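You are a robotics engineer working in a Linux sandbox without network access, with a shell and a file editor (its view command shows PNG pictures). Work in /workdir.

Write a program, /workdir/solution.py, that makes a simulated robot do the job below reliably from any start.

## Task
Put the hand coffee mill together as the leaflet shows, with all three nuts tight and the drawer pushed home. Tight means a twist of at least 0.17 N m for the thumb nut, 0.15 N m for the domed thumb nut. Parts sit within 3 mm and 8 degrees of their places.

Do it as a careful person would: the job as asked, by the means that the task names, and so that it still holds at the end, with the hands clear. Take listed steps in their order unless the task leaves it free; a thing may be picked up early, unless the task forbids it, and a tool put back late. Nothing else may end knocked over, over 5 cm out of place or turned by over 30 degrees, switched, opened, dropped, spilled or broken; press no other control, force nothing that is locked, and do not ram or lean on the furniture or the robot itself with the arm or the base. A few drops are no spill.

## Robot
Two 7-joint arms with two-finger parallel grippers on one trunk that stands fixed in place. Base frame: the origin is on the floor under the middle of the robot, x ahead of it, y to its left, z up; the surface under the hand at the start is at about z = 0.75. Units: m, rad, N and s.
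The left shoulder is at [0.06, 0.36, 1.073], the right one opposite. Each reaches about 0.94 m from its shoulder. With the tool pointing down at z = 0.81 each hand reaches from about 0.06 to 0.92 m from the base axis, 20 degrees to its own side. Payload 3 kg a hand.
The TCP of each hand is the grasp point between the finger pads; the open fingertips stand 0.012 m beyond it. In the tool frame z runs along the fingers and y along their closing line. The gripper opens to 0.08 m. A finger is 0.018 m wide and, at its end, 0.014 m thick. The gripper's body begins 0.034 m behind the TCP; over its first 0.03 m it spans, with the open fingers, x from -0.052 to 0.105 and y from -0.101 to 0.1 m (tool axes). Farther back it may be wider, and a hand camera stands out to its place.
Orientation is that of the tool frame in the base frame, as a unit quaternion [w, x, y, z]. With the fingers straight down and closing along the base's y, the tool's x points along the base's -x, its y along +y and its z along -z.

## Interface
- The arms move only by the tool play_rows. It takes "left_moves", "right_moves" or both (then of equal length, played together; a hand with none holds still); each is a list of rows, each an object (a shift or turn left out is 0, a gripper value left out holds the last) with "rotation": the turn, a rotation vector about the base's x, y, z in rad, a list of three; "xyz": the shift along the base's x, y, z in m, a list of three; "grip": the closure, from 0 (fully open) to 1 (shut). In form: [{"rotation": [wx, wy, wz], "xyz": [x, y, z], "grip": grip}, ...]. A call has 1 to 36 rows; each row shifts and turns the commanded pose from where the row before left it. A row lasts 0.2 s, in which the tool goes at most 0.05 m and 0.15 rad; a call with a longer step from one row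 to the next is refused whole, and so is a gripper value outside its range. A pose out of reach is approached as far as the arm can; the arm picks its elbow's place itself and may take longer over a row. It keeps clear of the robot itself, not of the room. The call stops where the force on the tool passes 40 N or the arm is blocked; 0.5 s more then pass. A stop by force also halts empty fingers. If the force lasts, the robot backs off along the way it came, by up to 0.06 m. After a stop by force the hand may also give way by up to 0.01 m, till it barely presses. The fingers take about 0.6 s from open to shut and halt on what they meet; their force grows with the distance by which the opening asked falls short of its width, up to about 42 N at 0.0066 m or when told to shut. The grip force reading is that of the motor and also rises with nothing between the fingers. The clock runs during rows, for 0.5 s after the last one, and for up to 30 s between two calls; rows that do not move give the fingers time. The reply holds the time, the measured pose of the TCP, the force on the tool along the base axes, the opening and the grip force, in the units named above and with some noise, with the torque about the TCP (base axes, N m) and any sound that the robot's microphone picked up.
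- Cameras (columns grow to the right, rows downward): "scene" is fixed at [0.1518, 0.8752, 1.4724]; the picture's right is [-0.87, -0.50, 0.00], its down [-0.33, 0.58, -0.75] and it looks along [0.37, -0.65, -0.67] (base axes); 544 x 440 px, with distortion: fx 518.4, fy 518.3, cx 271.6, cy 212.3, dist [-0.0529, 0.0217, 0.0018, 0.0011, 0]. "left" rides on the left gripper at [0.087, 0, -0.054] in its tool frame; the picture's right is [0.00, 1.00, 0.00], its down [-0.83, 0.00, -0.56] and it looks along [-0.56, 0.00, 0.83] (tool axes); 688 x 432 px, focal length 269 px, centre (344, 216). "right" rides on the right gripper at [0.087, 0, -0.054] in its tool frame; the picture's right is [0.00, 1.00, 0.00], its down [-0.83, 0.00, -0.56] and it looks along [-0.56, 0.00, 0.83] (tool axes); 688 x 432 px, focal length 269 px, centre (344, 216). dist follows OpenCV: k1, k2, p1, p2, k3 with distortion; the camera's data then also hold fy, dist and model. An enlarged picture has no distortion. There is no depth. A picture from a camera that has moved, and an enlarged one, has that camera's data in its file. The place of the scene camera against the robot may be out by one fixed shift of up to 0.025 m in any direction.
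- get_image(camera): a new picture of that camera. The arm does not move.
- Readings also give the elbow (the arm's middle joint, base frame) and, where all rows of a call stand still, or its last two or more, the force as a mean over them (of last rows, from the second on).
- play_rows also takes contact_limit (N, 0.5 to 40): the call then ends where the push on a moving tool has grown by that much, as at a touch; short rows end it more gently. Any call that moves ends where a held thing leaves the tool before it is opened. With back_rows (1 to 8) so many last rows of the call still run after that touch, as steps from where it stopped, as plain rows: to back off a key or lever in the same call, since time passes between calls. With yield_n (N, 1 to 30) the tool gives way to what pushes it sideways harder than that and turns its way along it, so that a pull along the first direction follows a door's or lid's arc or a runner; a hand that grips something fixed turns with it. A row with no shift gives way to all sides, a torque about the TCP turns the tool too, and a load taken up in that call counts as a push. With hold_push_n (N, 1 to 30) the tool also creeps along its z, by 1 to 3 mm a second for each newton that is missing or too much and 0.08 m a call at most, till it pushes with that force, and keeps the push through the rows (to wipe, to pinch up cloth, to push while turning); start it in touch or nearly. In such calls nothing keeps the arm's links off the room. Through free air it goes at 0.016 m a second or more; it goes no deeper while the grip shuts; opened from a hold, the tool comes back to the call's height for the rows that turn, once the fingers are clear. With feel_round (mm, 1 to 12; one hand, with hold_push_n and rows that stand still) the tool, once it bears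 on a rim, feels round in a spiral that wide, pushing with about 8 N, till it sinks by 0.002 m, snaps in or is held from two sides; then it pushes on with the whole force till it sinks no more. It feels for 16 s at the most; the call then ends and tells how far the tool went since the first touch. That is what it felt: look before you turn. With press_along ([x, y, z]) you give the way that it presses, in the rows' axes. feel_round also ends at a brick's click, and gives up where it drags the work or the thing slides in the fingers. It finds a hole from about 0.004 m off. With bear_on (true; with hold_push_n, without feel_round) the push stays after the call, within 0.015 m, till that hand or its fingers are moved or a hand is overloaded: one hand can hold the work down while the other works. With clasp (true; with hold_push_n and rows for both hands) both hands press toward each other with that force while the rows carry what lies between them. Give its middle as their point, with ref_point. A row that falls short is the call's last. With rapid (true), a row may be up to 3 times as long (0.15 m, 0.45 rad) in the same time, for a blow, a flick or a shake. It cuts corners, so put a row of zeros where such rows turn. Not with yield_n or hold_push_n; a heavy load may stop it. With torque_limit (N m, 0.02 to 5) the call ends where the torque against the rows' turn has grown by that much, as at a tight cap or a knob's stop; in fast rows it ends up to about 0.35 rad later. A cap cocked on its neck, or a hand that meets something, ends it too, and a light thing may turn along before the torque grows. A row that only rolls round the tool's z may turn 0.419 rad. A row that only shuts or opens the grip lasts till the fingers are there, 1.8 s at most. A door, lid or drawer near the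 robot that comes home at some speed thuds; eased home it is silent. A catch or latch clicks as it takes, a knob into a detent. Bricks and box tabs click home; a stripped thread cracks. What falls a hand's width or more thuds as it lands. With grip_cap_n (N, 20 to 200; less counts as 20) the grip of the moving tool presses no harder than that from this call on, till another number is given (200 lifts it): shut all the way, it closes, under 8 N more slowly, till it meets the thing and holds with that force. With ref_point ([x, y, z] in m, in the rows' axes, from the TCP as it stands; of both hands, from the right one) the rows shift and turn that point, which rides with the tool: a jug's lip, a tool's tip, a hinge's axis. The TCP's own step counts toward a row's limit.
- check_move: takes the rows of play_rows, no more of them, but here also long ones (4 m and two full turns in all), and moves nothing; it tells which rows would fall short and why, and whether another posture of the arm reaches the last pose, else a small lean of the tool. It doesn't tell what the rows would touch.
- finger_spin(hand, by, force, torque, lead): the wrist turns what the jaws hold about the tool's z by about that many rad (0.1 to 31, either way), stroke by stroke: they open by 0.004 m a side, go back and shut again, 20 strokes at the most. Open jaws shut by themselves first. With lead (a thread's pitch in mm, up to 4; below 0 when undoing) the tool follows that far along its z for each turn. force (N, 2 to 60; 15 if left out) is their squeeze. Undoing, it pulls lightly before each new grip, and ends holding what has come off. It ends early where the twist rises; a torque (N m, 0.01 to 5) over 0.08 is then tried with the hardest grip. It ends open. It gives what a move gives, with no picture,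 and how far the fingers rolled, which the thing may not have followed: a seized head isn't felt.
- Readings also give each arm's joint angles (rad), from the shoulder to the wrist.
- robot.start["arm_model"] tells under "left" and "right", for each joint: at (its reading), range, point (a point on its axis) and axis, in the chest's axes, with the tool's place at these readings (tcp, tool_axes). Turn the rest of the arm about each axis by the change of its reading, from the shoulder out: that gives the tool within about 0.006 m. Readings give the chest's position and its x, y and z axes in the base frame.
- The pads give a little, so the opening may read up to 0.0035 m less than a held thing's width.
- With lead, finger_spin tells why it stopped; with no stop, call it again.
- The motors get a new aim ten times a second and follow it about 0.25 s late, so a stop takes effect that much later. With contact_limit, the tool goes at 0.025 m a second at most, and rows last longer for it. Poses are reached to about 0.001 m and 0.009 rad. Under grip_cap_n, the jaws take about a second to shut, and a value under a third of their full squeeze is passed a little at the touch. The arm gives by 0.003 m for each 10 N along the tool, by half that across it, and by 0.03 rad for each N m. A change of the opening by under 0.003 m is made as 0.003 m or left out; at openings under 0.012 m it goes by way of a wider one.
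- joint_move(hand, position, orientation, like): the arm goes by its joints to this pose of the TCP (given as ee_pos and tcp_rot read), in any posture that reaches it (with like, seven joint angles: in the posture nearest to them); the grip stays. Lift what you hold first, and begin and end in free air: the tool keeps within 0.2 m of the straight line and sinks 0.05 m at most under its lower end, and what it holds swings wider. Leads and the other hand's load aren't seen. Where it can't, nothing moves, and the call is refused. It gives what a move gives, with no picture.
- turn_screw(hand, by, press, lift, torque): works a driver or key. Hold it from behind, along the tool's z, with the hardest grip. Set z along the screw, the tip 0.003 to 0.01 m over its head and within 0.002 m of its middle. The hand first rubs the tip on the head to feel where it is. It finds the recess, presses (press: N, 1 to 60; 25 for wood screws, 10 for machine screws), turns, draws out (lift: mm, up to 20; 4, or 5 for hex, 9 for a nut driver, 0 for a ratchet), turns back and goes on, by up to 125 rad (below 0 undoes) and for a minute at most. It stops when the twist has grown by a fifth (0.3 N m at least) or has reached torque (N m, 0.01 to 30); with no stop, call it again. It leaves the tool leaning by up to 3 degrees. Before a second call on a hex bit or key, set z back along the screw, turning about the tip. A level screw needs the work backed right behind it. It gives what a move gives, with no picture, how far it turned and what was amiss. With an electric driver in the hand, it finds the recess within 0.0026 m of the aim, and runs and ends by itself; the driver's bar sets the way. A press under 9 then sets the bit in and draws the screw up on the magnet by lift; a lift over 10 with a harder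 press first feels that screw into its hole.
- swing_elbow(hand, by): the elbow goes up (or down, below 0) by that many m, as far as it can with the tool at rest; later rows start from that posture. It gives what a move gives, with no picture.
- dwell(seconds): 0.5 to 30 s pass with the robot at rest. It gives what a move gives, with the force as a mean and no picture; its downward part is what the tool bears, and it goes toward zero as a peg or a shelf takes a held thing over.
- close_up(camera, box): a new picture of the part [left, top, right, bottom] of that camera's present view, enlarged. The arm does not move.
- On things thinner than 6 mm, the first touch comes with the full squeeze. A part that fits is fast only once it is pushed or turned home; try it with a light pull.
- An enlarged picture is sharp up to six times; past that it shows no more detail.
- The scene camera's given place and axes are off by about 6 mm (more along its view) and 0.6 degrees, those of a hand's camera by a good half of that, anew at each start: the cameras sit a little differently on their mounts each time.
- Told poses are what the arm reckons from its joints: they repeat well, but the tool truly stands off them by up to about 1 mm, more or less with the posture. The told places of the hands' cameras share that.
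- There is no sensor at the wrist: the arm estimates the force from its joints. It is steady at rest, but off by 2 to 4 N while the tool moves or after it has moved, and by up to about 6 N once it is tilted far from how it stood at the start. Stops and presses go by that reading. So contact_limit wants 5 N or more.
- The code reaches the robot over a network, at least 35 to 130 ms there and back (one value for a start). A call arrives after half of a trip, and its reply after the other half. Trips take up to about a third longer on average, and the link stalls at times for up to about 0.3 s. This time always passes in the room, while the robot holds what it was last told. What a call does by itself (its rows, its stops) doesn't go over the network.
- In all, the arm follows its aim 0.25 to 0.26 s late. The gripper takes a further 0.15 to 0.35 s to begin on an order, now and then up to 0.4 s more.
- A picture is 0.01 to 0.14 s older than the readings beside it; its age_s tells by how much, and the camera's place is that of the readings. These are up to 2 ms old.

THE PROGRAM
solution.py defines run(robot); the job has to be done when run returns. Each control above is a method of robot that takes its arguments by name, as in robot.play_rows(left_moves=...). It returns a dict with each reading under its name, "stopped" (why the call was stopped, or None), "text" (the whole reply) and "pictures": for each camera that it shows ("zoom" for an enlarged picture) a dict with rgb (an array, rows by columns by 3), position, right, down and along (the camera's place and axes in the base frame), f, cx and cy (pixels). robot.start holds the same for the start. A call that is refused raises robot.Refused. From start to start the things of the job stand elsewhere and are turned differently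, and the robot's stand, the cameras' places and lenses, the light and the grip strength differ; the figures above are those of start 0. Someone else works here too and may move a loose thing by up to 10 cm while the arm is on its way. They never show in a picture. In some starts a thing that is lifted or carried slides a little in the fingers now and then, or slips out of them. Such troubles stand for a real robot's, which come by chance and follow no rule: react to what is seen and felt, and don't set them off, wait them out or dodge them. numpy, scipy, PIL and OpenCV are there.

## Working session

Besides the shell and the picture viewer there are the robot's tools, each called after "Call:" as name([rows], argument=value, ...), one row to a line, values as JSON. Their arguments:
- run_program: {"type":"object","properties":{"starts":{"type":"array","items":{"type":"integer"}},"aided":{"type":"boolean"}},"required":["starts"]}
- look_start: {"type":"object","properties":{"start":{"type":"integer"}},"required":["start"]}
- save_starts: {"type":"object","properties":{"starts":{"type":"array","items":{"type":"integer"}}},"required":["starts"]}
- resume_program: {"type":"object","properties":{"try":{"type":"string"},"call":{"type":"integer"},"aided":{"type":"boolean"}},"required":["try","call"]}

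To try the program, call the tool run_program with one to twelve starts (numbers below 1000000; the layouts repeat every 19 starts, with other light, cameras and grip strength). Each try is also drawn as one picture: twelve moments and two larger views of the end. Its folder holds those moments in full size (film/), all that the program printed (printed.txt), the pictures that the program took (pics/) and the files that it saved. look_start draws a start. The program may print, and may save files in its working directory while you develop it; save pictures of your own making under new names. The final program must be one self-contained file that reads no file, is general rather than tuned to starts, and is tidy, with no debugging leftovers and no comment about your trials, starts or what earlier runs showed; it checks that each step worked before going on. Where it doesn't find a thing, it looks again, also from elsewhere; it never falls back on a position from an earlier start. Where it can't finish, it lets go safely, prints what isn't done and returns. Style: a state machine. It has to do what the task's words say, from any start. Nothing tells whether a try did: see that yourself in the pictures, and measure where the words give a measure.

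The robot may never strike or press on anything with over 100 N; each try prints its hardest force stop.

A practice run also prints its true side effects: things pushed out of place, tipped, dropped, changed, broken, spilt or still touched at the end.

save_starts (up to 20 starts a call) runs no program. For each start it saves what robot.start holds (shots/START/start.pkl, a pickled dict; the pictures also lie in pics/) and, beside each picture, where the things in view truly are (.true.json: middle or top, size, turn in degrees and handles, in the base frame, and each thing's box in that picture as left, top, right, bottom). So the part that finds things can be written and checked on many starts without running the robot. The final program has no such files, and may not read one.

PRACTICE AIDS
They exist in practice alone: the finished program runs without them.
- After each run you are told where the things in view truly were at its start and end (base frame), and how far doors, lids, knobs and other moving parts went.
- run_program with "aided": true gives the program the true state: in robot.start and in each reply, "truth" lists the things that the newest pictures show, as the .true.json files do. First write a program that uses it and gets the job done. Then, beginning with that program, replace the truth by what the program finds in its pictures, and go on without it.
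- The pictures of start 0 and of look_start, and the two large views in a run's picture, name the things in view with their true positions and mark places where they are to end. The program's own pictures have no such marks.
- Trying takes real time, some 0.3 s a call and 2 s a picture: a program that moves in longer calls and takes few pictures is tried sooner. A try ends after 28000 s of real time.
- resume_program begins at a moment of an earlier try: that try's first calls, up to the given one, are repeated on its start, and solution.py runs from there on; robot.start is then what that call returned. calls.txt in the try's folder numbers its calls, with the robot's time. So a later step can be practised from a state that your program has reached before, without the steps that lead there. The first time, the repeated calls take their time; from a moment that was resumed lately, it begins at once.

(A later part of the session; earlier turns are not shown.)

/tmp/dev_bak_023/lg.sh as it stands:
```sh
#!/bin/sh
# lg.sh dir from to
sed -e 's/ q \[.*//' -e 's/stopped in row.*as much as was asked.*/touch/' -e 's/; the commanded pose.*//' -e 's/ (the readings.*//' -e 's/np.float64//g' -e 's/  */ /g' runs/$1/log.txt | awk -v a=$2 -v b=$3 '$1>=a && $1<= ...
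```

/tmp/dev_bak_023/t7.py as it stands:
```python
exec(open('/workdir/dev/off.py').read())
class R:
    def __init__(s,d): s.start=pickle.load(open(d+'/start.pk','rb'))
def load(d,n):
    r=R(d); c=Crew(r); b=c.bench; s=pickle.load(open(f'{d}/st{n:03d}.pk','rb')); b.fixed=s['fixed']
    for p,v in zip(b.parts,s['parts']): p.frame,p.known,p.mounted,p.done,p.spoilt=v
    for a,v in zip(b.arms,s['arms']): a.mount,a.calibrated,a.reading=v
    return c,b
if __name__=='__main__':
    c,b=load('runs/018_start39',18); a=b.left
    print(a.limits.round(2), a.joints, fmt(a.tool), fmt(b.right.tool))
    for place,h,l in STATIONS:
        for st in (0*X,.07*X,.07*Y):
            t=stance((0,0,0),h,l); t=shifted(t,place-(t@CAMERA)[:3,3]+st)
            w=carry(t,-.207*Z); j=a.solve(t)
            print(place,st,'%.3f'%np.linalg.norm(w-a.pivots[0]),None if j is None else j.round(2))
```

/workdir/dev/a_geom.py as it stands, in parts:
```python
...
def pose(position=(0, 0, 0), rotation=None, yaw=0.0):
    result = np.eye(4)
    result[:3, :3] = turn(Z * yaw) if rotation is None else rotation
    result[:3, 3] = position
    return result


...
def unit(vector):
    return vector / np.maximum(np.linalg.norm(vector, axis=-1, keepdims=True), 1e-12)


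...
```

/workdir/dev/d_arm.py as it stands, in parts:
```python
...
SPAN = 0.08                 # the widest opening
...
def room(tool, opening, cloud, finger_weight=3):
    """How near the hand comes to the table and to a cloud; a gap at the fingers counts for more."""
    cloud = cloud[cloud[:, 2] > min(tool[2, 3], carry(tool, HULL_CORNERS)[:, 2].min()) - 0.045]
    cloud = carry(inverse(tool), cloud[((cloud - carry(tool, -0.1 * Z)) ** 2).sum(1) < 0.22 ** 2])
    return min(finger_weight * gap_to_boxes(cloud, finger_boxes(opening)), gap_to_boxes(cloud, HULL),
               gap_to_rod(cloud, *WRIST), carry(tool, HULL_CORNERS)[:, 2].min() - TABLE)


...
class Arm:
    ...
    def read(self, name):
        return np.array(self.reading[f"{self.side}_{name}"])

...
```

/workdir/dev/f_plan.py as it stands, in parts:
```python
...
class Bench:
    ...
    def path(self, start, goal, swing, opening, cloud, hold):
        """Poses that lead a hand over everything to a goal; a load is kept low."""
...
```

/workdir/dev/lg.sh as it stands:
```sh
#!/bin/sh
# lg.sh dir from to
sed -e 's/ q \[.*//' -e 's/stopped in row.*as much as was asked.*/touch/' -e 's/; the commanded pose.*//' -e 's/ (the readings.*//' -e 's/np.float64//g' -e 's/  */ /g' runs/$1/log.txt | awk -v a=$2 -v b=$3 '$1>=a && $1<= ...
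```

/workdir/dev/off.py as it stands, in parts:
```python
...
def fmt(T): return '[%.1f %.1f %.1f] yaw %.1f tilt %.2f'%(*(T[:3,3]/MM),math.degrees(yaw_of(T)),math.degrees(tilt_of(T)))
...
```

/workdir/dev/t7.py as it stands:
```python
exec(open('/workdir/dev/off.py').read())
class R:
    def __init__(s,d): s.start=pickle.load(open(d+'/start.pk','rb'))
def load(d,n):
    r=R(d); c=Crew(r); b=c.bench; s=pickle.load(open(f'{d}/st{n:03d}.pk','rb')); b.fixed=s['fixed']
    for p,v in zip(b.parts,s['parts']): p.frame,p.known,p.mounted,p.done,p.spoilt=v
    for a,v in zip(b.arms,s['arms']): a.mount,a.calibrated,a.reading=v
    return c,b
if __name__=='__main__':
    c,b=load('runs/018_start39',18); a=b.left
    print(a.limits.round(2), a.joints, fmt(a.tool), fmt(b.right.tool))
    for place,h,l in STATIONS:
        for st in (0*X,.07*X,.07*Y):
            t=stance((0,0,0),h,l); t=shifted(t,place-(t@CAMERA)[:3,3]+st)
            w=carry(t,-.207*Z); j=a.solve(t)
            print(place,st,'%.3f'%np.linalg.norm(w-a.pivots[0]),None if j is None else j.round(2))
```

View /tmp/m.png

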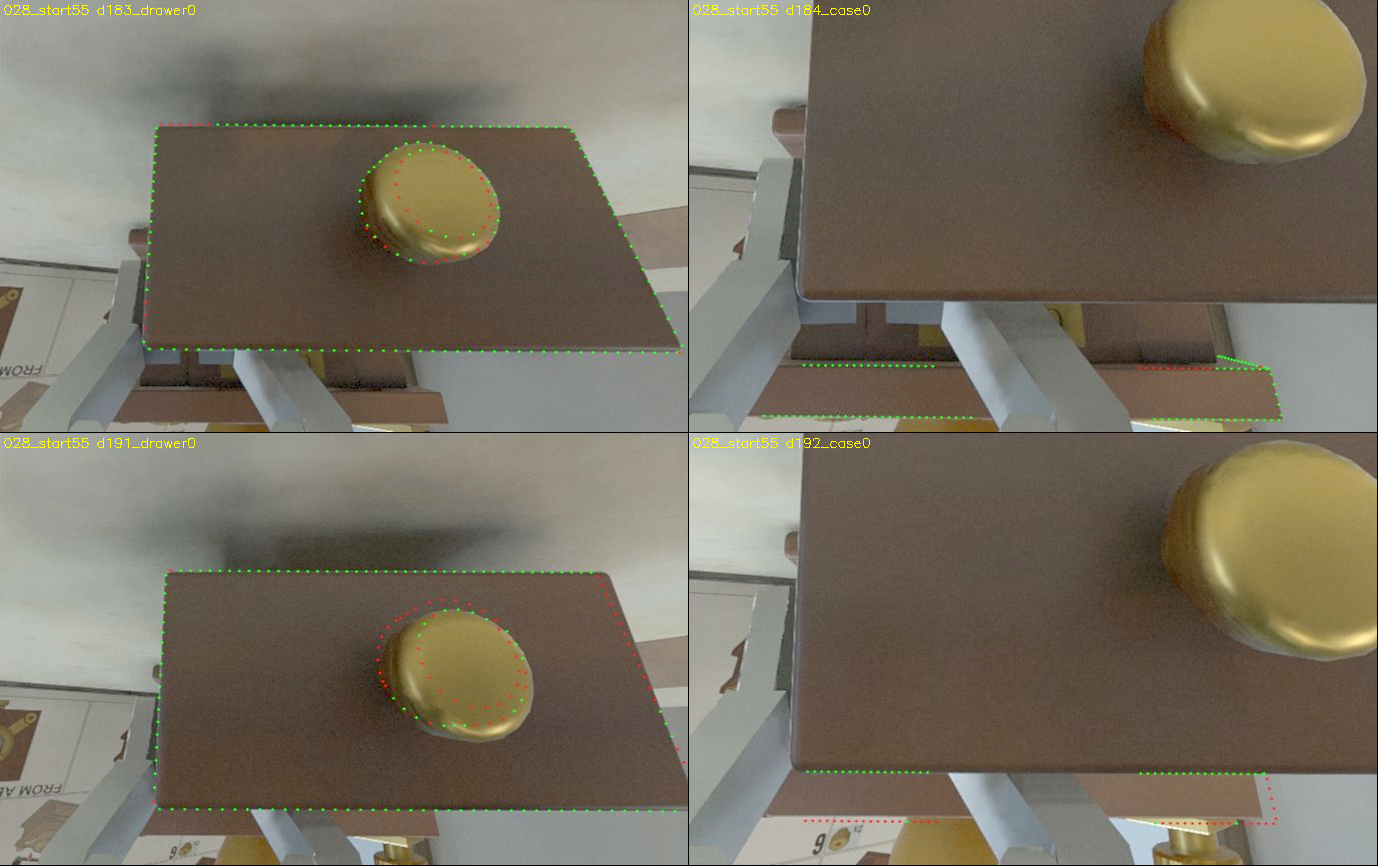

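```bash
cd /workdir && for d in runs/022_start46 runs/022_start48 runs/028_start5[79] runs/028_start6[012]; do echo $d; grep "move .* drawer" $d/log.txt | cut -c1-150;  awk '/SEAT drawer/{s=1} /PUSH|FIND/{s=0} s' $d/log.txt | grep -v "call play\|track" | cut -c1-150 | head -22; done
```

```text
runs/022_start46
 836.6 c523   move left drawer at [537.2 6.6 749.6] y-49.2 t0.1 h-2.4>1.2 lean 0.00>0.00 to [694.7 82.2 750.0] y160.8 t0.0 cpu 1.5
 867.0 c543   move left drawer at [694.4 81.9 749.6] y160.8 t0.1 h-1.9>-1.2 lean -0.50>-0.50 fit cpu 0.1
 887.8 c555 SEAT drawer
 887.8 c556    fit d150 sight drawer met 0.68 d [ 0.4  0.1 -0.5] [-0.4 -0.2  0.2] rel [-0.8 -189.7 12.8] y0.0 t0.4
 887.8 c557    fit d151 sight_case case met 0.78 d [ 0.7 -1.8  0.4] [ 0.  -0.   0.1] [623.1 244.6 749.7] y-156.9 t0.0
 893.8 c561    feel short 0.6 F [-1.5, -1.4, -0.7] side [0.  0.7 0.2]
 894.9 c562    grip 14.6
 897.2 c564 CHECK drawer
 897.2 c565    fit d152 sight_case case met 0.82 d [-0.4  1.2 -0.4] [-0.1  0.1 -0.3] [622.8 245.8 749.3] y-157.1 t0.1
 897.2 c566    fit d153 sight drawer met 0.69 d [-0.8 -1.2 -1.1] [-0.  -0.1  0.7] rel [0.7 -110.9 12.5] y0.4 t0.2
 897.2 c566 PLAN drawer
runs/022_start48
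1072.9 c670   move right drawer at [487.9 23.3 750.1] y-81.6 t0.1 h0.1>2.2 lean -0.50>-0.50 fit cpu 0.2
1124.5 c700   move left drawer at [423.9 31.2 751.0] y30.8 t0.2 h2.1>2.2 lean -0.50>-0.50 fit cpu 0.1
1137.7 c703   move left drawer at [420.7 37.4 748.7] y30.9 t0.2 h2.1>2.2 lean -0.50>-0.50 fit cpu 0.1
1116.4 c692 SEAT drawer
1116.4 c693    fit d199 sight drawer met 0.38 d [0.3 1.8 1.6] [ 0.2 -0.2  0. ] rel [0.7 -186.1 15.4] y-0.4 t0.1
1116.4 c693    fit d200 sight drawer met 0.27 d [1.  4.1 0.9] [ 5.8  1.7 -0.9] rel [2.7 -184.7 14.8] y-1.4 t6.0
1116.4 c693   SETBACK the drawer does not sit in the fingers as it should
1116.4 c693 RECOVER drawer
1117.3 c694 CARRY drawer
1121.1 c695 SET_DOWN drawer
1121.1 c696    fit d201 sight drawer met 0.25 d [-0.3  0.8  0.7] [ 2.7 -0.6  1.3] [427.7 25.3 764.6] y39.0 t2.4
1121.1 c696    fit d202 sight drawer met 0.29 d [0.5 2.3 0.1] [ 5.9 -0.4  0.2] [428.5 26.8 764.0] y37.7 t5.6
1122.3 c697    feel short 13.8 F [0.3, -0.5, 2.8] side [ 0.2  0.6 13.8]
1123.3 c698    grip 14.5
1124.5 c700    fit d203 sight drawer met 0.18 d [ 0.1  1.4 -0.7] [-0. -0. -1.] [428.4 26.5 749.3] y36.9 t0.0
1124.5 c700    fit d204 sight drawer met 0.52 d [-4.5  6.2  1. ] [ 0.2 -0.1 -7.1] [423.9 31.2 751.0] y30.8 t0.2
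1124.5 c700 PLAN drawer
1124.5 c700   move left drawer at [423.9 31.2 751.0] y30.8 t0.2 h2.1>2.2 lean -0.50>-0.50 fit cpu 0.1
1124.5 c700 GRASP drawer
1137.7 c703    fit d205 sight drawer met 0.63 d [-3.2  6.2 -2.3] [-0.   0.   0.1] [420.7 37.4 748.7] y30.9 t0.2
1137.7 c703 PLAN drawer
1137.7 c703   move left drawer at [420.7 37.4 748.7] y30.9 t0.2 h2.1>2.2 lean -0.50>-0.50 fit cpu 0.1
1137.7 c703 GRASP drawer
1138.9 c705    fit d206 sight drawer met 0.72 d [-0.9  0.4  0.5] [-0.1 -0.  -0.1] [419.8 37.8 749.3] y30.9 t0.1
1141.4 c707    feel short -0.2 F [-0.5, 1.2, 0.2] side [-0.1  0.3 -0.1]
runs/028_start57
 872.1 c529   move right drawer at [526.4 -20.9 749.8] y137.5 t0.1 h-2.3>1.6 lean -0.50>-0.50 fit cpu 0.3
 913.1 c553 SEAT drawer
 913.1 c554    fit d149 sight drawer met 0.68 d [0.6 0.4 0.5] [ 0.3 -0.6  0.3] [587.8 64.3 809.2] y-0.7 t0.7
 914.6 c557    fit d150 sight drawer met 0.68 d [-0.5 -0.8 -0.6] [-0.1  0.1 -0.5] [587.6 66.2 763.3] y-1.6 t0.4
 914.6 c558    fit d151 sight_case case met 0.71 d [-0.6  0.6  0.4] [-0.  -0.   1.2] [591.5 270.6 750.2] y0.0 t0.0
 920.3 c562    feel short 43.1 F [-1.1, -1.4, 2.0] side [ -1.7 -43.1  -0.4]
 926.9 c563    wriggle short -19.4 F [0.8, -0.6, -1.2] side [-2.5 19.4  1.9]
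 928.5 c564    grip 13.5
 930.8 c566 CHECK drawer
 930.8 c567    fit d152 sight_case case met 0.60 d [-0.1  1.4  0.4] [-0.   0.1 -1.4] [591.5 271.9 750.6] y-1.3 t0.1
 930.8 c568    fit d153 sight drawer met 0.32 d [ 1.9 -0.  -3.9] [0.2 1.  0.7] rel [-1.4 -90.0 12.1] y-2.4 t2.4
 930.8 c568    fit d154 sight drawer met 0.12 d [0.7 0.  0.3] [-0.1  1.8 -1.1] rel [-2.8 -94.1 18.9] y-4.1 t9.7
 930.8 c568    fit d155 sight drawer met 0.51 d [ 1.7 -0.8 -2.7] [-2.1  0.9  2.9] rel [-1.3 -86.4 11.2] y-0.2 t2.3
 930.8 c568    fit d156 sight drawer met 0.16 d [-0.2  0.1  0.3] [ 0.5 -0.5  0.2] rel [-4.0 -98.7 22.8] y-2.9 t17.3
 930.8 c568    fit d157 sight drawer met 0.22 d [1. 0. 1.] [-1.   1.1  0. ] rel [-1.7 -79.8 13.0] y-3.0 t12.0
 930.8 c568    fit d158 sight drawer met 0.68 d [ 3.2  0.2 -4.2] [2.4 0.2 2. ] rel [-0.0 -89.8 11.8] y-1.0 t0.1
 930.8 c568 PLAN drawer
runs/028_start59
1171.3 c629   move right drawer at [812.8 -92.9 750.3] y-54.8 t0.1 h0.6>0.6 lean -0.30>-0.30 to [443.5 -45.8 750.0] y-54.8 t0.0 cpu 0.9
1236.7 c662   move left drawer at [444.1 -45.6 750.6] y-55.0 t0.1 h0.6>-1.4 lean -0.30>-0.30 fit cpu 0.2
1285.8 c686   move left drawer at [445.3 -27.4 749.3] y-61.8 t0.3 h0.5>-1.4 lean -0.30>-0.30 fit cpu 0.2
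1316.0 c696   move left drawer at [468.7 -112.2 749.4] y-69.4 t0.3 h0.4>0.4 lean 0.00>0.01 to [418.1 -75.7 750.1] y-69.4 t0.1 cpu 2.0
1337.1 c715   move left drawer at [418.2 -75.8 749.9] y-69.4 t0.2 h0.4>-1.4 lean -0.30>-0.30 fit cpu 0.2
1354.0 c726 SEAT drawer
1354.0 c727    fit d182 sight drawer met 0.61 d [ 0.9 -0.1 -0.5] [ 0.1 -0.  -0. ] [619.8 406.7 808.2] y-168.1 t0.1
1354.0 c727    fit d183 sight drawer met 0.37 d [ 1.3 -2.4 -2.5] [-0.8 -0.3  0.3] [619.4 408.3 808.7] y-167.8 t5.8
1354.0 c727    fit d184 sight drawer met 0.50 d [0.1 3.5 1.7] [3.8 0.4 0.1] [619.8 406.1 808.5] y-168.0 t3.3
1354.0 c727    fit d185 sight drawer met 0.36 d [ 0.5 -0.1 -0.9] [ 0.6  0.7 -0.6] [617.6 415.2 814.1] y-168.6 t16.1
1354.0 c727    fit d186 sight drawer met 0.29 d [0.1 1.8 1.4] [ 1.8 -0.1  0.4] rel [-0.7 -196.3 56.3] y0.5 t13.8
1354.0 c727    fit d187 sight drawer met 0.61 d [ 0.9 -0.1 -0.6] [ 0.2 -0.  -0. ] [619.8 406.7 808.2] y-168.1 t0.2
1354.0 c727    fit d188 sight drawer met 0.62 d [ 1.7 -4.  -3. ] [-6.5 -1.4 -0.1] [619.8 406.8 808.3] y-168.1 t0.2
1354.0 c727    fit d189 sight drawer met 0.61 d [-0.2  4.3  1.6] [ 6.5  1.8 -0.5] [619.5 406.9 808.4] y-168.6 t0.5
1354.0 c727    fit d190 sight drawer met 0.37 d [ 0.7 -0.3 -1.3] [ 1.4  1.3 -1.1] [617.8 415.0 813.7] y-169.1 t17.0
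1354.0 c727    fit d191 sight drawer met 0.32 d [-0.8  8.1  5. ] [ 6.5  1.  -0.4] [620.1 405.1 810.1] y-168.5 t9.0
1356.0 c730    fit d192 sight drawer met 0.61 d [-0.1 -0.3  0.3] [-0.3  0.3 -0.2] [618.6 406.0 764.2] y-168.8 t0.4
1356.0 c730    fit d193 sight drawer met 0.34 d [ 0.5 -2.4 -1.7] [-0.8 -0.5 -0.3] [618.4 407.9 764.6] y-168.9 t6.2
1356.0 c730    fit d194 sight drawer met 0.47 d [-0.7  3.   2.2] [ 3.3  0.9 -0.6] [618.7 405.0 764.1] y-169.2 t3.3
1356.0 c730    fit d195 sight drawer met 0.39 d [0.  0.2 0.4] [ 1.3 -0.2  0.4] [616.9 415.1 770.5] y-168.2 t16.8
1356.0 c730    fit d196 sight drawer met 0.29 d [-1.1  2.6  1.7] [ 2.   1.  -0.1] rel [0.8 -196.7 11.8] y-0.5 t13.2
1356.0 c730    fit d197 sight drawer met 0.61 d [-0.1 -0.3  0.3] [-0.3  0.3 -0.2] [618.6 406.0 764.2] y-168.8 t0.4
1356.0 c730    fit d198 sight drawer met 0.61 d [ 0.8 -4.4 -2.2] [-7.  -1.2 -0.1] [618.6 405.9 764.2] y-168.7 t0.2
1356.0 c730    fit d199 sight drawer met 0.61 d [-0.9  4.   2.3] [ 6.4  1.6 -0.2] [618.6 406.0 764.2] y-168.8 t0.4
1356.0 c730    fit d200 sight drawer met 0.33 d [ 1.5 -5.8 -5.8] [-3.6 -2.7  1.4] [618.4 409.1 764.2] y-167.1 t11.7
1356.0 c730    fit d201 sight drawer met 0.41 d [-1.6  7.1  4.7] [ 7.8  1.7 -0.6] [619.0 403.5 764.9] y-169.2 t7.4
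1363.6 c735    feel short 0.6 F [0.4, -0.8, -1.8] side [-0.7  0.4  0.4]
runs/028_start60
 893.5 c552   move right drawer at [491.0 19.5 749.4] y-1.2 t0.0 h1.5>0.6 lean -0.50>-0.50 fit cpu 0.3
 938.6 c577 SEAT drawer
 938.6 c578    fit d156 sight drawer met 0.73 d [-0.   0.1  0.2] [-0.1  0.1  0.3] [466.4 113.6 808.9] y-53.8 t0.2
 940.1 c581    fit d157 sight drawer met 0.75 d [ 0.2 -0.9 -0.7] [-0.2  0.1 -0.2] [465.3 114.2 763.3] y-54.3 t0.3
 940.1 c582    fit d158 sight_case case met 0.71 d [-0.3 -1.2 -0.3] [ 0.  -0.  -0.4] [631.0 232.3 749.9] y-54.5 t0.0
 947.3 c586    feel short 0.6 F [-0.7, 0.4, 0.0] side [-0.7 -0.   0.1]
 948.6 c587    grip 14.3
 951.1 c589 CHECK drawer
 951.1 c590    fit d159 sight_case case met 0.75 d [0.5 1.4 0.4] [-0.  -0.   0.6] [631.5 233.7 750.3] y-54.0 t0.0
 951.1 c591    fit d160 sight drawer met 0.69 d [-0.7  0.6 -1.2] [-0.1  0.2 -0.9] rel [-1.2 -110.8 12.3] y-0.7 t0.1
 951.1 c591 PLAN drawer
runs/028_start61
 890.7 c537   move right drawer at [507.1 55.2 749.6] y128.8 t0.1 h-2.5>1.5 lean -0.50>-0.50 fit cpu 0.3
 935.5 c561 SEAT drawer
 935.5 c562    fit d153 sight drawer met 0.77 d [-0.4  0.2  0.3] [ 0.2 -0.2 -0. ] [647.3 64.9 808.1] y-5.2 t0.4
 937.1 c565    fit d154 sight drawer met 0.70 d [-0.1 -0.4 -0.2] [-0.2  0.1 -0.1] [647.9 64.7 764.2] y-5.1 t0.3
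 937.1 c566    fit d155 sight_case case met 0.73 d [-0.5 -0.6  0.7] [-0.  -0.   0.4] [665.9 267.6 750.7] y-4.8 t0.1
 942.2 c570    feel short 66.8 F [1.8, -1.3, 0.8] side [ -5.9 -66.6  -0.3]
 949.4 c571    wriggle short 5.4 F [0.7, -2.4, 0.4] side [-1.4 -5.3  4.3]
 950.4 c572    grip 14.0
 952.9 c574 CHECK drawer
 952.9 c575    fit d156 sight_case case met 0.73 d [ 1.5 -1.6 -0.2] [ 0.  -0.   0.2] [667.4 266.0 750.5] y-4.6 t0.0
 952.9 c576    fit d157 sight drawer met 0.20 d [-0.5  0.1 -1. ] [-1.  -0.8 -1.2] rel [-1.7 -115.3 17.1] y-1.6 t1.7
 952.9 c576    fit d158 sight drawer met 0.16 d [-0.8 -0.2  0.7] [ 0.5 -0.5 -0.4] rel [-1.9 -119.9 21.3] y-0.8 t6.9
 952.9 c576    fit d159 sight drawer met 0.22 d [-0.2 -0.1  0.9] [-0.3 -0.1 -0.7] rel [-1.3 -111.1 17.1] y-1.2 t6.0
 952.9 c576    fit d160 sight drawer met 0.21 d [-0.3 -0.1  0.2] [ 0.1  0.2 -0.2] rel [-1.4 -124.5 24.5] y-0.7 t16.0
 952.9 c576    fit d161 sight drawer met 0.25 d [-1.1  0.4 -1.1] [-0.6 -1.3 -0. ] rel [-2.1 -104.8 13.4] y-0.4 t14.5
 952.9 c576    fit d162 sight drawer met 0.25 d [-2.2 -0.8 -0.9] [-0.3 -0.3  5.1] rel [-3.3 -116.4 17.2] y4.7 t0.9
 952.9 c576    fit d163 sight drawer met 0.22 d [-1.7  0.1 -2.9] [-0.4 -2.1  2.1] rel [-2.9 -119.7 17.7] y1.7 t7.9
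 952.9 c576    fit d164 sight drawer met 0.29 d [-0.8  1.3 -0.1] [-5.3 -0.3 -3.6] rel [-2.0 -109.8 16.1] y-4.0 t1.3
 952.9 c576    fit d165 sight drawer met 0.25 d [-2.2  0.2  4. ] [-0.8  0.1  1.7] rel [-3.4 -124.4 28.3] y1.2 t16.9
 952.9 c576    fit d166 sight drawer met 0.35 d [-0.7  0.6 -8.4] [-2.2 -3.  -1.4] rel [-1.8 -104.5 6.1] y-1.8 t13.3
 952.9 c576   SETBACK the drawer does not sit in its place
 952.9 c576 RECOVER drawer
 952.9 c576 PLAN drawer
runs/028_start62
 918.6 c533   move left drawer at [608.2 150.3 749.8] y131.1 t0.0 h-2.4>-1.3 lean -0.50>-0.50 fit cpu 0.2
 938.8 c542 SEAT drawer
 938.8 c543    fit d151 sight drawer met 0.66 d [ 0.3  0.6 -0.6] [ 0.1 -0.1  0. ] [506.4 534.0 808.1] y-166.4 t0.1
 940.4 c546    fit d152 sight drawer met 0.68 d [0.1 0.2 0.5] [ 0.4 -0.1  0.5] [506.5 533.6 763.8] y-165.3 t0.4
 940.4 c547    fit d153 sight_case case met 0.71 d [-0.4 -0.2  0. ] [-0.   0.  -0.7] [554.0 334.7 749.9] y-167.0 t0.0
 944.9 c551    feel short 79.4 F [-0.2, -0.4, -0.4] side [-18.3  77.2   0.2]
 954.4 c552    wriggle short 68.8 F [0.2, -0.4, -0.6] side [-12.   67.9   2.5]
 955.4 c554    fit d154 sight drawer met 0.61 d [-0.8  2.6  1.6] [3.  0.1 0.1] [506.4 535.9 764.6] y-167.0 t2.9
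 955.4 c554    fit d155 sight drawer met 0.66 d [-0.2 -0.8 -0.9] [-1.9 -0.7 -0.4] [506.1 536.5 764.5] y-167.5 t4.9
 955.4 c555    fit d156 sight_case case met 0.62 d [ 1.8 -3.7 -0. ] [ 0.  -0.   0.5] [555.8 331.0 749.9] y-166.4 t0.0
 956.8 c557    fit d157 sight drawer met 0.64 d [ 0.6 -0.7  0.2] [-0.4 -0.1  0.2] [508.2 529.1 764.3] y-166.0 t0.5
 956.8 c558    fit d158 sight_case case met 0.76 d [ 1.9 -0.8 -0. ] [-0.   0.  -0.3] [557.8 330.2 749.9] y-166.7 t0.0
 961.7 c562    feel short 75.6 F [-0.8, -1.1, -1.3] side [-18.2  73.4   1.1]
 974.3 c563    wriggle short -3.6 F [-0.4, -0.3, -0.7] side [-0.3 -3.8  0.2]
 975.8 c564    grip 13.5
 978.2 c566 CHECK drawer
 978.2 c567    fit d159 sight_case case met 0.66 d [-0.6 -3.2 -0.2] [-0.   0.1 -1.4] [557.1 327.1 749.7] y-168.2 t0.1
 978.2 c568    fit d160 sight drawer met 0.56 d [-1.5  1.6 -1. ] [-0.9 -0.3 -0.4] rel [2.2 -108.2 12.6] y-0.5 t1.0
 978.2 c568    fit d161 sight drawer met 0.58 d [-0.4  0.4 -3.6] [-1.1 -0.2  0.2] rel [1.3 -111.0 12.5] y0.1 t5.7
 978.2 c568    fit d162 sight drawer met 0.46 d [-0.3  1.6  0.5] [1.5 0.5 1.3] rel [1.0 -103.6 12.2] y1.2 t5.4
 978.2 c568    fit d163 sight drawer met 0.31 d [-0.5 -0.1  1.4] [0.7 0.7 0. ] rel [1.6 -115.4 21.1] y-0.0 t16.3
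 978.2 c568    fit d164 sight drawer met 0.31 d [ 0.3  0.1 -0.1] [-0.1 -0.5  0.5] rel [0.7 -96.1 10.0] y0.4 t15.8
 978.2 c568    fit d165 sight drawer met 0.64 d [-1.6  2.9 -0.9] [-0.3 -0.1  0.6] rel [2.0 -109.5 12.7] y0.6 t0.4
```

```bash
cd /workdir && sh dev/lg.sh 028_start61 953 1100 190 | grep -v "fit d" | head -40; echo; sh dev/lg.sh 028_start55 0 1110 200 | grep -n "SETBACK\|travel\|make_out\|spot\|REFUSED\|FIND\|SURVEY" | head -60
```

```text
 960.6 c578 call swing_elbow 1.1s None 
 966.2 c582 spot drawer 0.10 [663.0 254.8 807.3] y-7.3 t177.1 | 0.08 [729.7 172.2 806.0] y-96.0 t177.1 | 0.04 [661.9 186.8 879.9] y88.2 t90.0 tint [[0.4, 0.1], [0.33, -0.07]]
 966.2 c582 make_out d167 drawer met 0.65 [658.4 155.3 764.0] y-4.6 t0.0 -> [663.6 254.2 805.6] y-5.3 t171.7
 966.2 c582 PLAN drawer
 966.2 c582 SETBACK no hand can get at it
 966.2 c582 RECOVER drawer
 966.2 c582 PLAN drawer
 966.2 c582 FIND drawer
 977.4 c586 spot drawer 0.20 [628.5 419.9 776.9] y-91.2 t90.0 | 0.18 [672.8 154.9 865.9] y-6.1 t90.0 | 0.14 [622.7 406.7 776.8] y-97.9 t89.8 tint [[0.29, -0.27], [0.29, -0.27]]
 992.5 c590 spot drawer 0.04 [650.2 417.7 777.0] y-89.3 t90.0 | 0.02 [619.8 425.0 776.6] y85.8 t90.1 | 0.02 [619.5 467.7 794.1] y90.9 t90.0 tint [[0.25, -0.15], [0.27, -0.18]]
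 992.5 c590 make_out d168 drawer met 0.19 [628.5 419.9 776.9] y-91.2 t90.0 -> [587.9 403.9 786.1] y101.4 t89.0
1002.5 c594 spot drawer 0.17 [653.0 144.5 794.8] y174.4 t177.1 | 0.03 [631.1 183.7 777.1] y85.4 t90.1 | 0.00 [698.0 134.4 777.1] y112.8 t90.1 tint [[0.36, -0.23], [0.38, -0.17]]
1002.5 c594 make_out d169 drawer met 0.58 [672.8 154.9 865.9] y-6.1 t90.0 -> [652.7 144.6 795.3] y174.6 t174.8
1002.5 c594 PLAN drawer
1002.5 c594 SETBACK no hand can get at it
1002.5 c594 RECOVER drawer
1002.5 c594 PLAN drawer
1002.5 c594 FIND drawer
1010.9 c598 spot drawer 0.12 [663.1 255.1 806.8] y-6.9 t177.1 | 0.06 [730.5 171.2 805.6] y-96.6 t177.0 | 0.05 [732.2 183.8 763.8] y91.1 t0.0 tint [[0.4, 0.11], [0.28, -0.02]]
1010.9 c598 make_out d170 drawer met 0.65 [658.4 155.3 764.0] y-4.6 t0.0 -> [664.3 254.3 805.3] y-5.5 t171.9
1010.9 c598 PLAN drawer
1010.9 c598 SETBACK no hand can get at it
1010.9 c598 RECOVER drawer
1010.9 c598 PLAN drawer
1010.9 c598 SURVEY drawer
1033.8 c612 call swing_elbow 1.6s None 
1044.5 c619 call swing_elbow 1.4s None 
1061.0 c636 spot case 0.25 [666.1 271.3 749.4] y173.2 t0.1 | 0.08 [612.6 548.5 750.8] y0.2 t0.1 | 0.04 [721.8 420.6 748.7] y0.1 t0.0 tint [[0.4, -0.34], [0.36, -0.12]]
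1061.0 c636 orient [666.1 271.3 749.4] y-6.8 t0.0 tops [0.49, 0.45] fronts [27, -31, -11, -18]
1084.3 c644 calib left [ 2.51 2.87 -6.8 ] [0.0049 0.0027 0.0034] met 0.62 [666.3 271.3 749.4] y-6.9 t0.0
1084.3 c644 orient [666.3 271.3 749.4] y-6.9 t0.0 tops [0.62, 0.52] fronts [26, 0, -16, -26]
1084.3 c644 spot drawer 0.05 [493.2 604.8 748.6] y-178.0 t0.1 | 0.05 [772.5 607.8 749.3] y-179.1 t0.0 | 0.05 [495.7 473.5 750.5] y-179.3 t0.0 tint [[0.27, -0.22], [0.28, -0.28]]
1084.3 c644 spot bottle 0.35 [558.2 -242.4 745.0] y4.3 t0.0 | 0.32 [717.7 -247.0 745.1] y-4.7 t0.1 | 0.31 [558.8 -247.6 745.2] y3.4 t0.0 | 0.18 [630.3 -168.7 744.0] y11.2 t0.1 | 0.15 [626.5 
1084.3 c644 spot drawer 0.05 [493.2 604.8 748.6] y-178.0 t0.1 | 0.05 [772.5 607.8 749.3] y-179.1 t0.0 | 0.05 [495.7 473.5 750.5] y-179.3 t0.0 tint [[0.27, -0.22], [0.28, -0.28]]
1084.3 c644 PLAN drawer
1084.3 c644 FIND drawer

1: 0.0 c0 SURVEY case
3: 48.1 c38 spot case 0.13 [660.6 403.5 747.2] y95.2 t0.1 | 0.12 [660.4 403.6 747.1] y5.3 t0.1 | 0.09 [660.8 391.5 748.9] y95.4 t0.1 tint [[0.32, -0.19], [0.36, -0.12]]
8: 71.6 c47 spot drawer 0.31 [539.9 95.2 750.2] y-18.7 t0.1 | 0.18 [537.7 87.2 749.8] y-18.4 t0.1 | 0.11 [582.1 221.0 749.4] y161.6 t0.1 tint [[0.37, -0.26], [0.2, -0.13]]
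9: 71.6 c47 spot hopper 0.25 [688.7 669.6 751.7] y157.0 t0.0 | 0.04 [680.7 665.8 752.3] y151.8 t0.0 | 0.00 [683.9 501.8 749.7] y85.8 t0.0 tint [[0.26, -0.75], [0.44, -1.36]]
10: 71.6 c47 spot crank 0.34 [763.8 83.5 750.8] y-159.1 t0.1 | 0.17 [602.2 -217.5 752.9] y-89.9 t0.1 | 0.16 [778.1 -98.5 748.4] y-91.5 t0.0 tint [[-0.09, 0.19], [-0.01, 0.01]]
11: 71.6 c47 spot ring burr 0.26 [408.9 384.9 750.4] y123.5 t0.0 | 0.21 [409.0 384.8 750.4] y142.8 t0.0 | 0.21 [408.9 384.8 750.3] y101.2 t0.1 tint [[-0.06, 0.03], [-0.04, 0.14]]
12: 71.6 c47 spot spindle 0.31 [681.2 264.5 750.0] y0.0 t0.1 | 0.08 [514.8 -196.3 749.9] y-0.0 t0.0 | 0.08 [818.9 223.6 749.5] y-0.0 t0.1 tint [[-0.03, 0.07], [-0.01, 0.01]]
13: 71.6 c47 spot collar 0.35 [542.1 474.5 750.7] y0.0 t0.0 | 0.01 [793.1 521.0 752.9] y-0.0 t0.0 | 0.01 [681.7 518.1 750.9] y0.0 t0.0 tint [[0.8, -0.14], [0.7, -0.2]]
14: 71.6 c47 spot first thumb nut 0.48 [318.3 247.8 750.8] y0.0 t0.0 | 0.47 [470.3 310.3 750.6] y0.0 t0.0 | 0.13 [607.9 -87.1 750.1] y0.0 t0.0 tint [[0.15, -0.53], [0.17, -0.59]]
15: 71.6 c47 spot second thumb nut 0.47 [470.3 310.3 750.6] y0.0 t0.0 | 0.13 [607.9 -87.1 750.1] y0.0 t0.0 | 0.08 [991.2 125.7 750.1] y0.0 t0.0 tint [[0.12, -0.46], [0.11, -0.26]]
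16: 71.6 c47 spot domed nut 0.31 [734.3 141.5 749.6] y0.0 t0.0 | 0.21 [513.5 -191.1 749.5] y-0.0 t0.0 | 0.12 [609.1 -88.2 749.8] y0.0 t0.0 tint [[-0.06, 0.11], [-0.07, 0.13]]
17: 71.6 c47 spot bottle 0.22 [668.7 -147.7 745.6] y-6.1 t0.1 | 0.19 [577.9 -65.0 746.4] y6.9 t0.1 | 0.13 [581.1 -64.8 745.1] y17.8 t0.1 | 0.12 [793.7 594.1 745.7] y1.8 t0.2 | 0.12 [508.1 -142.0 746.3] y
21: 103.2 c48 travel: the left arm finds no way from [781.3 412.6 970.5] y4.6 t163.1 h-3.06 [-0.05, 0.96, -0.04, 0.79, 0.04, 1.68, -3.14] to [612.1 398.5 884.2] y95.0 t180.0 h-1.48 now [778.8 412.8 1029.
22: 103.2 c48 SETBACK the left arm finds no way
27: 114.0 c49 travel: the left arm finds no way from [778.8 412.8 1029.7] y5.0 t163.2 h-3.05 [-0.06, 1.06, -0.04, 0.47, 0.03, 1.9, -3.14] to [708.3 406.8 884.2] y95.0 t180.0 h-1.48 now [777.7 413.4 1032.
28: 114.0 c49 SETBACK the left arm finds no way
33: 126.0 c50 travel: the left arm finds no way from [777.7 413.4 1032.7] y5.0 t163.2 h-3.05 [-0.07, 1.01, -0.0, 0.55, 0.01, 1.87, -3.13] to [656.0 450.8 884.2] y5.0 t180.0 h-3.05 now [776.3 412.0 1040.4
34: 126.0 c50 SETBACK the left arm finds no way
97: 254.1 c138 SETBACK the part slipped out of the fingers
100: 254.1 c138 FIND hopper
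102: 254.8 c139 travel: the part slipped out of the fingers from [688.4 669.3 825.2] y96.9 t179.7 h-1.45 [-0.83, 0.84, 0.45, 1.55, -0.44, 0.86, -1.66] to [643.3 681.8 1023.8] y-119.4 t154.2 h1.06 now [688
103: 254.8 c139 SETBACK the part slipped out of the fingers
106: 254.8 c139 FIND hopper
107: 265.9 c143 spot hopper 0.35 [687.9 668.3 750.7] y156.7 t0.0 | 0.04 [678.1 673.7 803.5] y157.9 t156.0 | 0.01 [683.6 664.1 803.8] y-131.6 t156.0 tint [[0.42, -0.93], [0.38, -0.93]]
108: 281.3 c147 make_out d022 hopper met 0.67 [687.9 668.3 750.7] y156.7 t0.0 -> [687.9 668.5 750.9] y156.8 t0.1
```

```bash
cd /workdir && sed -n 46,53p runs/028_start55/calls.txt | cut -c1-300; sed -n 18,24p runs/028_start55/log.txt | cut -c1-260; ls runs/028_start55/st0*.pk | head -5; cat > /tmp/q.py <<'E'
__name__='x'
exec(open('/workdir/dev/t7.py').read())
c,b=load('/workdir/runs/028_start55',47); a=b.left
print(fmt(a.tool),a.joints, a.opening)
cloud=b.cloud()
f=b.fixed; m=(f[:,0]>.72)&(abs(f[:,1]-.41)<.2); print(f[m].min(0),f[m].max(0))
print('room',room(a.tool,SPAN,cloud,1))
tool=a.tool
out = (tool[:3, 3] - a.pivots[0]) * (1, 1, 0)
al=pose(a.pivots[0] + unit(out) * np.clip(np.linalg.norm(out), 0.42, 0.55) + Z * 0.04, tool[:3, :3])
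for p in b.path(a.tool,al,0,SPAN,cloud,None): print(fmt(p))
E
cat dev/off.py | head -30; OMP_NUM_THREADS=1 python3 /tmp/q.py
```

```text
46 71.6 s play_rows
47 71.8 s close_up
48 103.2 s play_rows
49 114.0 s play_rows
50 126.0 s play_rows
51 141.4 s play_rows
52 146.3 s joint_move
53 148.8 s play_rows
  71.6 c47 PLAN case
  71.6 c47   move left case at [660.2 402.7 750.2] y-85.0 t0.0 h-1.5>-1.0 lean -0.00>-0.00 to [630.2 372.7 750.0] y-55.0 t0.0 cpu 11.0
  71.6 c47 GRASP case
 103.2 c48    travel: the left arm finds no way from [781.3 412.6 970.5] y4.6 t163.1 h-3.06 [-0.05, 0.96, -0.04, 0.79, 0.04, 1.68, -3.14] to [612.1 398.5 884.2] y95.0 t180.0 h-1.48 now [778.8 412.8 1029.7] y5.0 t163.2
 103.2 c48   SETBACK the left arm finds no way
 103.2 c48 RECOVER case
 103.2 c48 PLAN case
runs/028_start55/st047.pk
runs/028_start55/st048.pk
runs/028_start55/st049.pk
runs/028_start55/st050.pk
runs/028_start55/st071.pk
import sys,time,pickle; sys.path.insert(0,'/workdir/dev'); import sv,lay
for f in 'a_geom b_fit e_find c_parts d_arm f_plan g_crew h_job'.split(): exec(compile(open(f'/workdir/dev/{f}.py').read(),f,'exec'))
NM={'mill case':'case','burr spindle':'spindle','ring burr':'ring','hopper':'hopper','thumb nut':'nut','thrust collar':'collar','crank':'crank','domed thumb nut':'dome','grounds drawer':'drawer'}
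def tp(t): n=NM[t['name']]; return pose(t['centre'][:2]+[TABLE],yaw=math.radians(t['yaw']))@pose({'crank':(-.0438,0,0),'drawer':(0,-.0447,0)}.get(n,(0,0,0)))
def fmt(T): return '[%.1f %.1f %.1f] yaw %.1f tilt %.2f'%(*(T[:3,3]/MM),math.degrees(yaw_of(T)),math.degrees(tilt_of(T)))
class R0:
    def __init__(s,k): s.start=pickle.load(open(f'/workdir/shots/{k}/start.pkl','rb'))
def bench(k):
    r=R0(k); b=Bench(Arm(r,'left'),Arm(r,'right')); T=lay.truth(k); nuts=list(b.nuts); fx=[]
    for t in T:
        n=NM.get(t['name'])
        if n:
            p=(nuts.pop(0) if nuts else b.case) if n=="nut" else getattr(b,n)
            if not p.known: p.frame=tp(t); p.known=True
        elif 'syrup' in t['name']:
            fx.append(carry(pose(t['centre'][:2]+[TABLE],yaw=math.radians(t['yaw'])),Shape(2).box((-25,25),(-25,25),(0,105)).box((-10,10),(-10,10),(105,132)).cloud))
            if 'vanilla' in t['name']: sh=np.array(t['centre'])-(.628,-.165,.816)
    L=([np.array(t['centre']) for t in T if 'leaflet' in t['name']]+[np.array((.91,.33,0))])[0]-sh
    for y0,y1,x0 in((L[1]-.21,L[1]+.21,L[0]-.0965),(-.6,-.185,.82)):
        fx.append(np.array([(x0+s*.12,y,TABLE+s*.265) for s in np.arange(0,1,.02) for y in np.arange(y0,y1,.006)])+sh)
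    fx.append(carry(pose(np.array((.72,.41,.75))+sh),Shape(2).lathe([(0,0),(22,0),(22,15),(0,15)]).cloud))
    b.fixed=np.vstack(fx); return b
def desc(m,fr):
    if m is None: return None
    t=fr@m.hold.grip; g=m.goal@m.hold.grip
    return '%s %s h%.1f>%.1f lean %.2f %s'%(m.hold.arm.side[0],m.hold.part.name[:6],heading_of(t),heading_of(g),math.atan2(t[2,0],-t[2,2]),'fit' if m.fitting else 'to '+fmt(m.goal))
[781.3 412.6 970.5] yaw 4.6 tilt 163.07 [-0.054  0.965 -0.044  0.794  0.035  1.677 -3.145] 0.0799
[0.76      0.212     0.7504596] [1.114      0.60994923 1.0518068 ]
room 0.003132961333416659
[781.3 412.6 990.5] yaw 4.6 tilt 163.07
[781.3 412.6 1010.5] yaw 4.6 tilt 163.07
[781.3 412.6 1030.5] yaw 4.6 tilt 163.07
[781.3 412.6 1050.5] yaw 4.6 tilt 163.07
[759.7 411.0 1050.5] yaw 4.6 tilt 163.07
[738.1 409.5 1050.5] yaw 4.6 tilt 163.07
[716.5 407.9 1050.5] yaw 4.6 tilt 163.07
[695.0 406.3 1059.4] yaw 4.6 tilt 163.07
[673.4 404.7 1077.2] yaw 4.6 tilt 163.07
[651.8 403.2 1095.0] yaw 4.6 tilt 163.07
[630.2 401.6 1112.8] yaw 4.6 tilt 163.07
[608.6 400.0 1112.8] yaw 4.6 tilt 163.07
```

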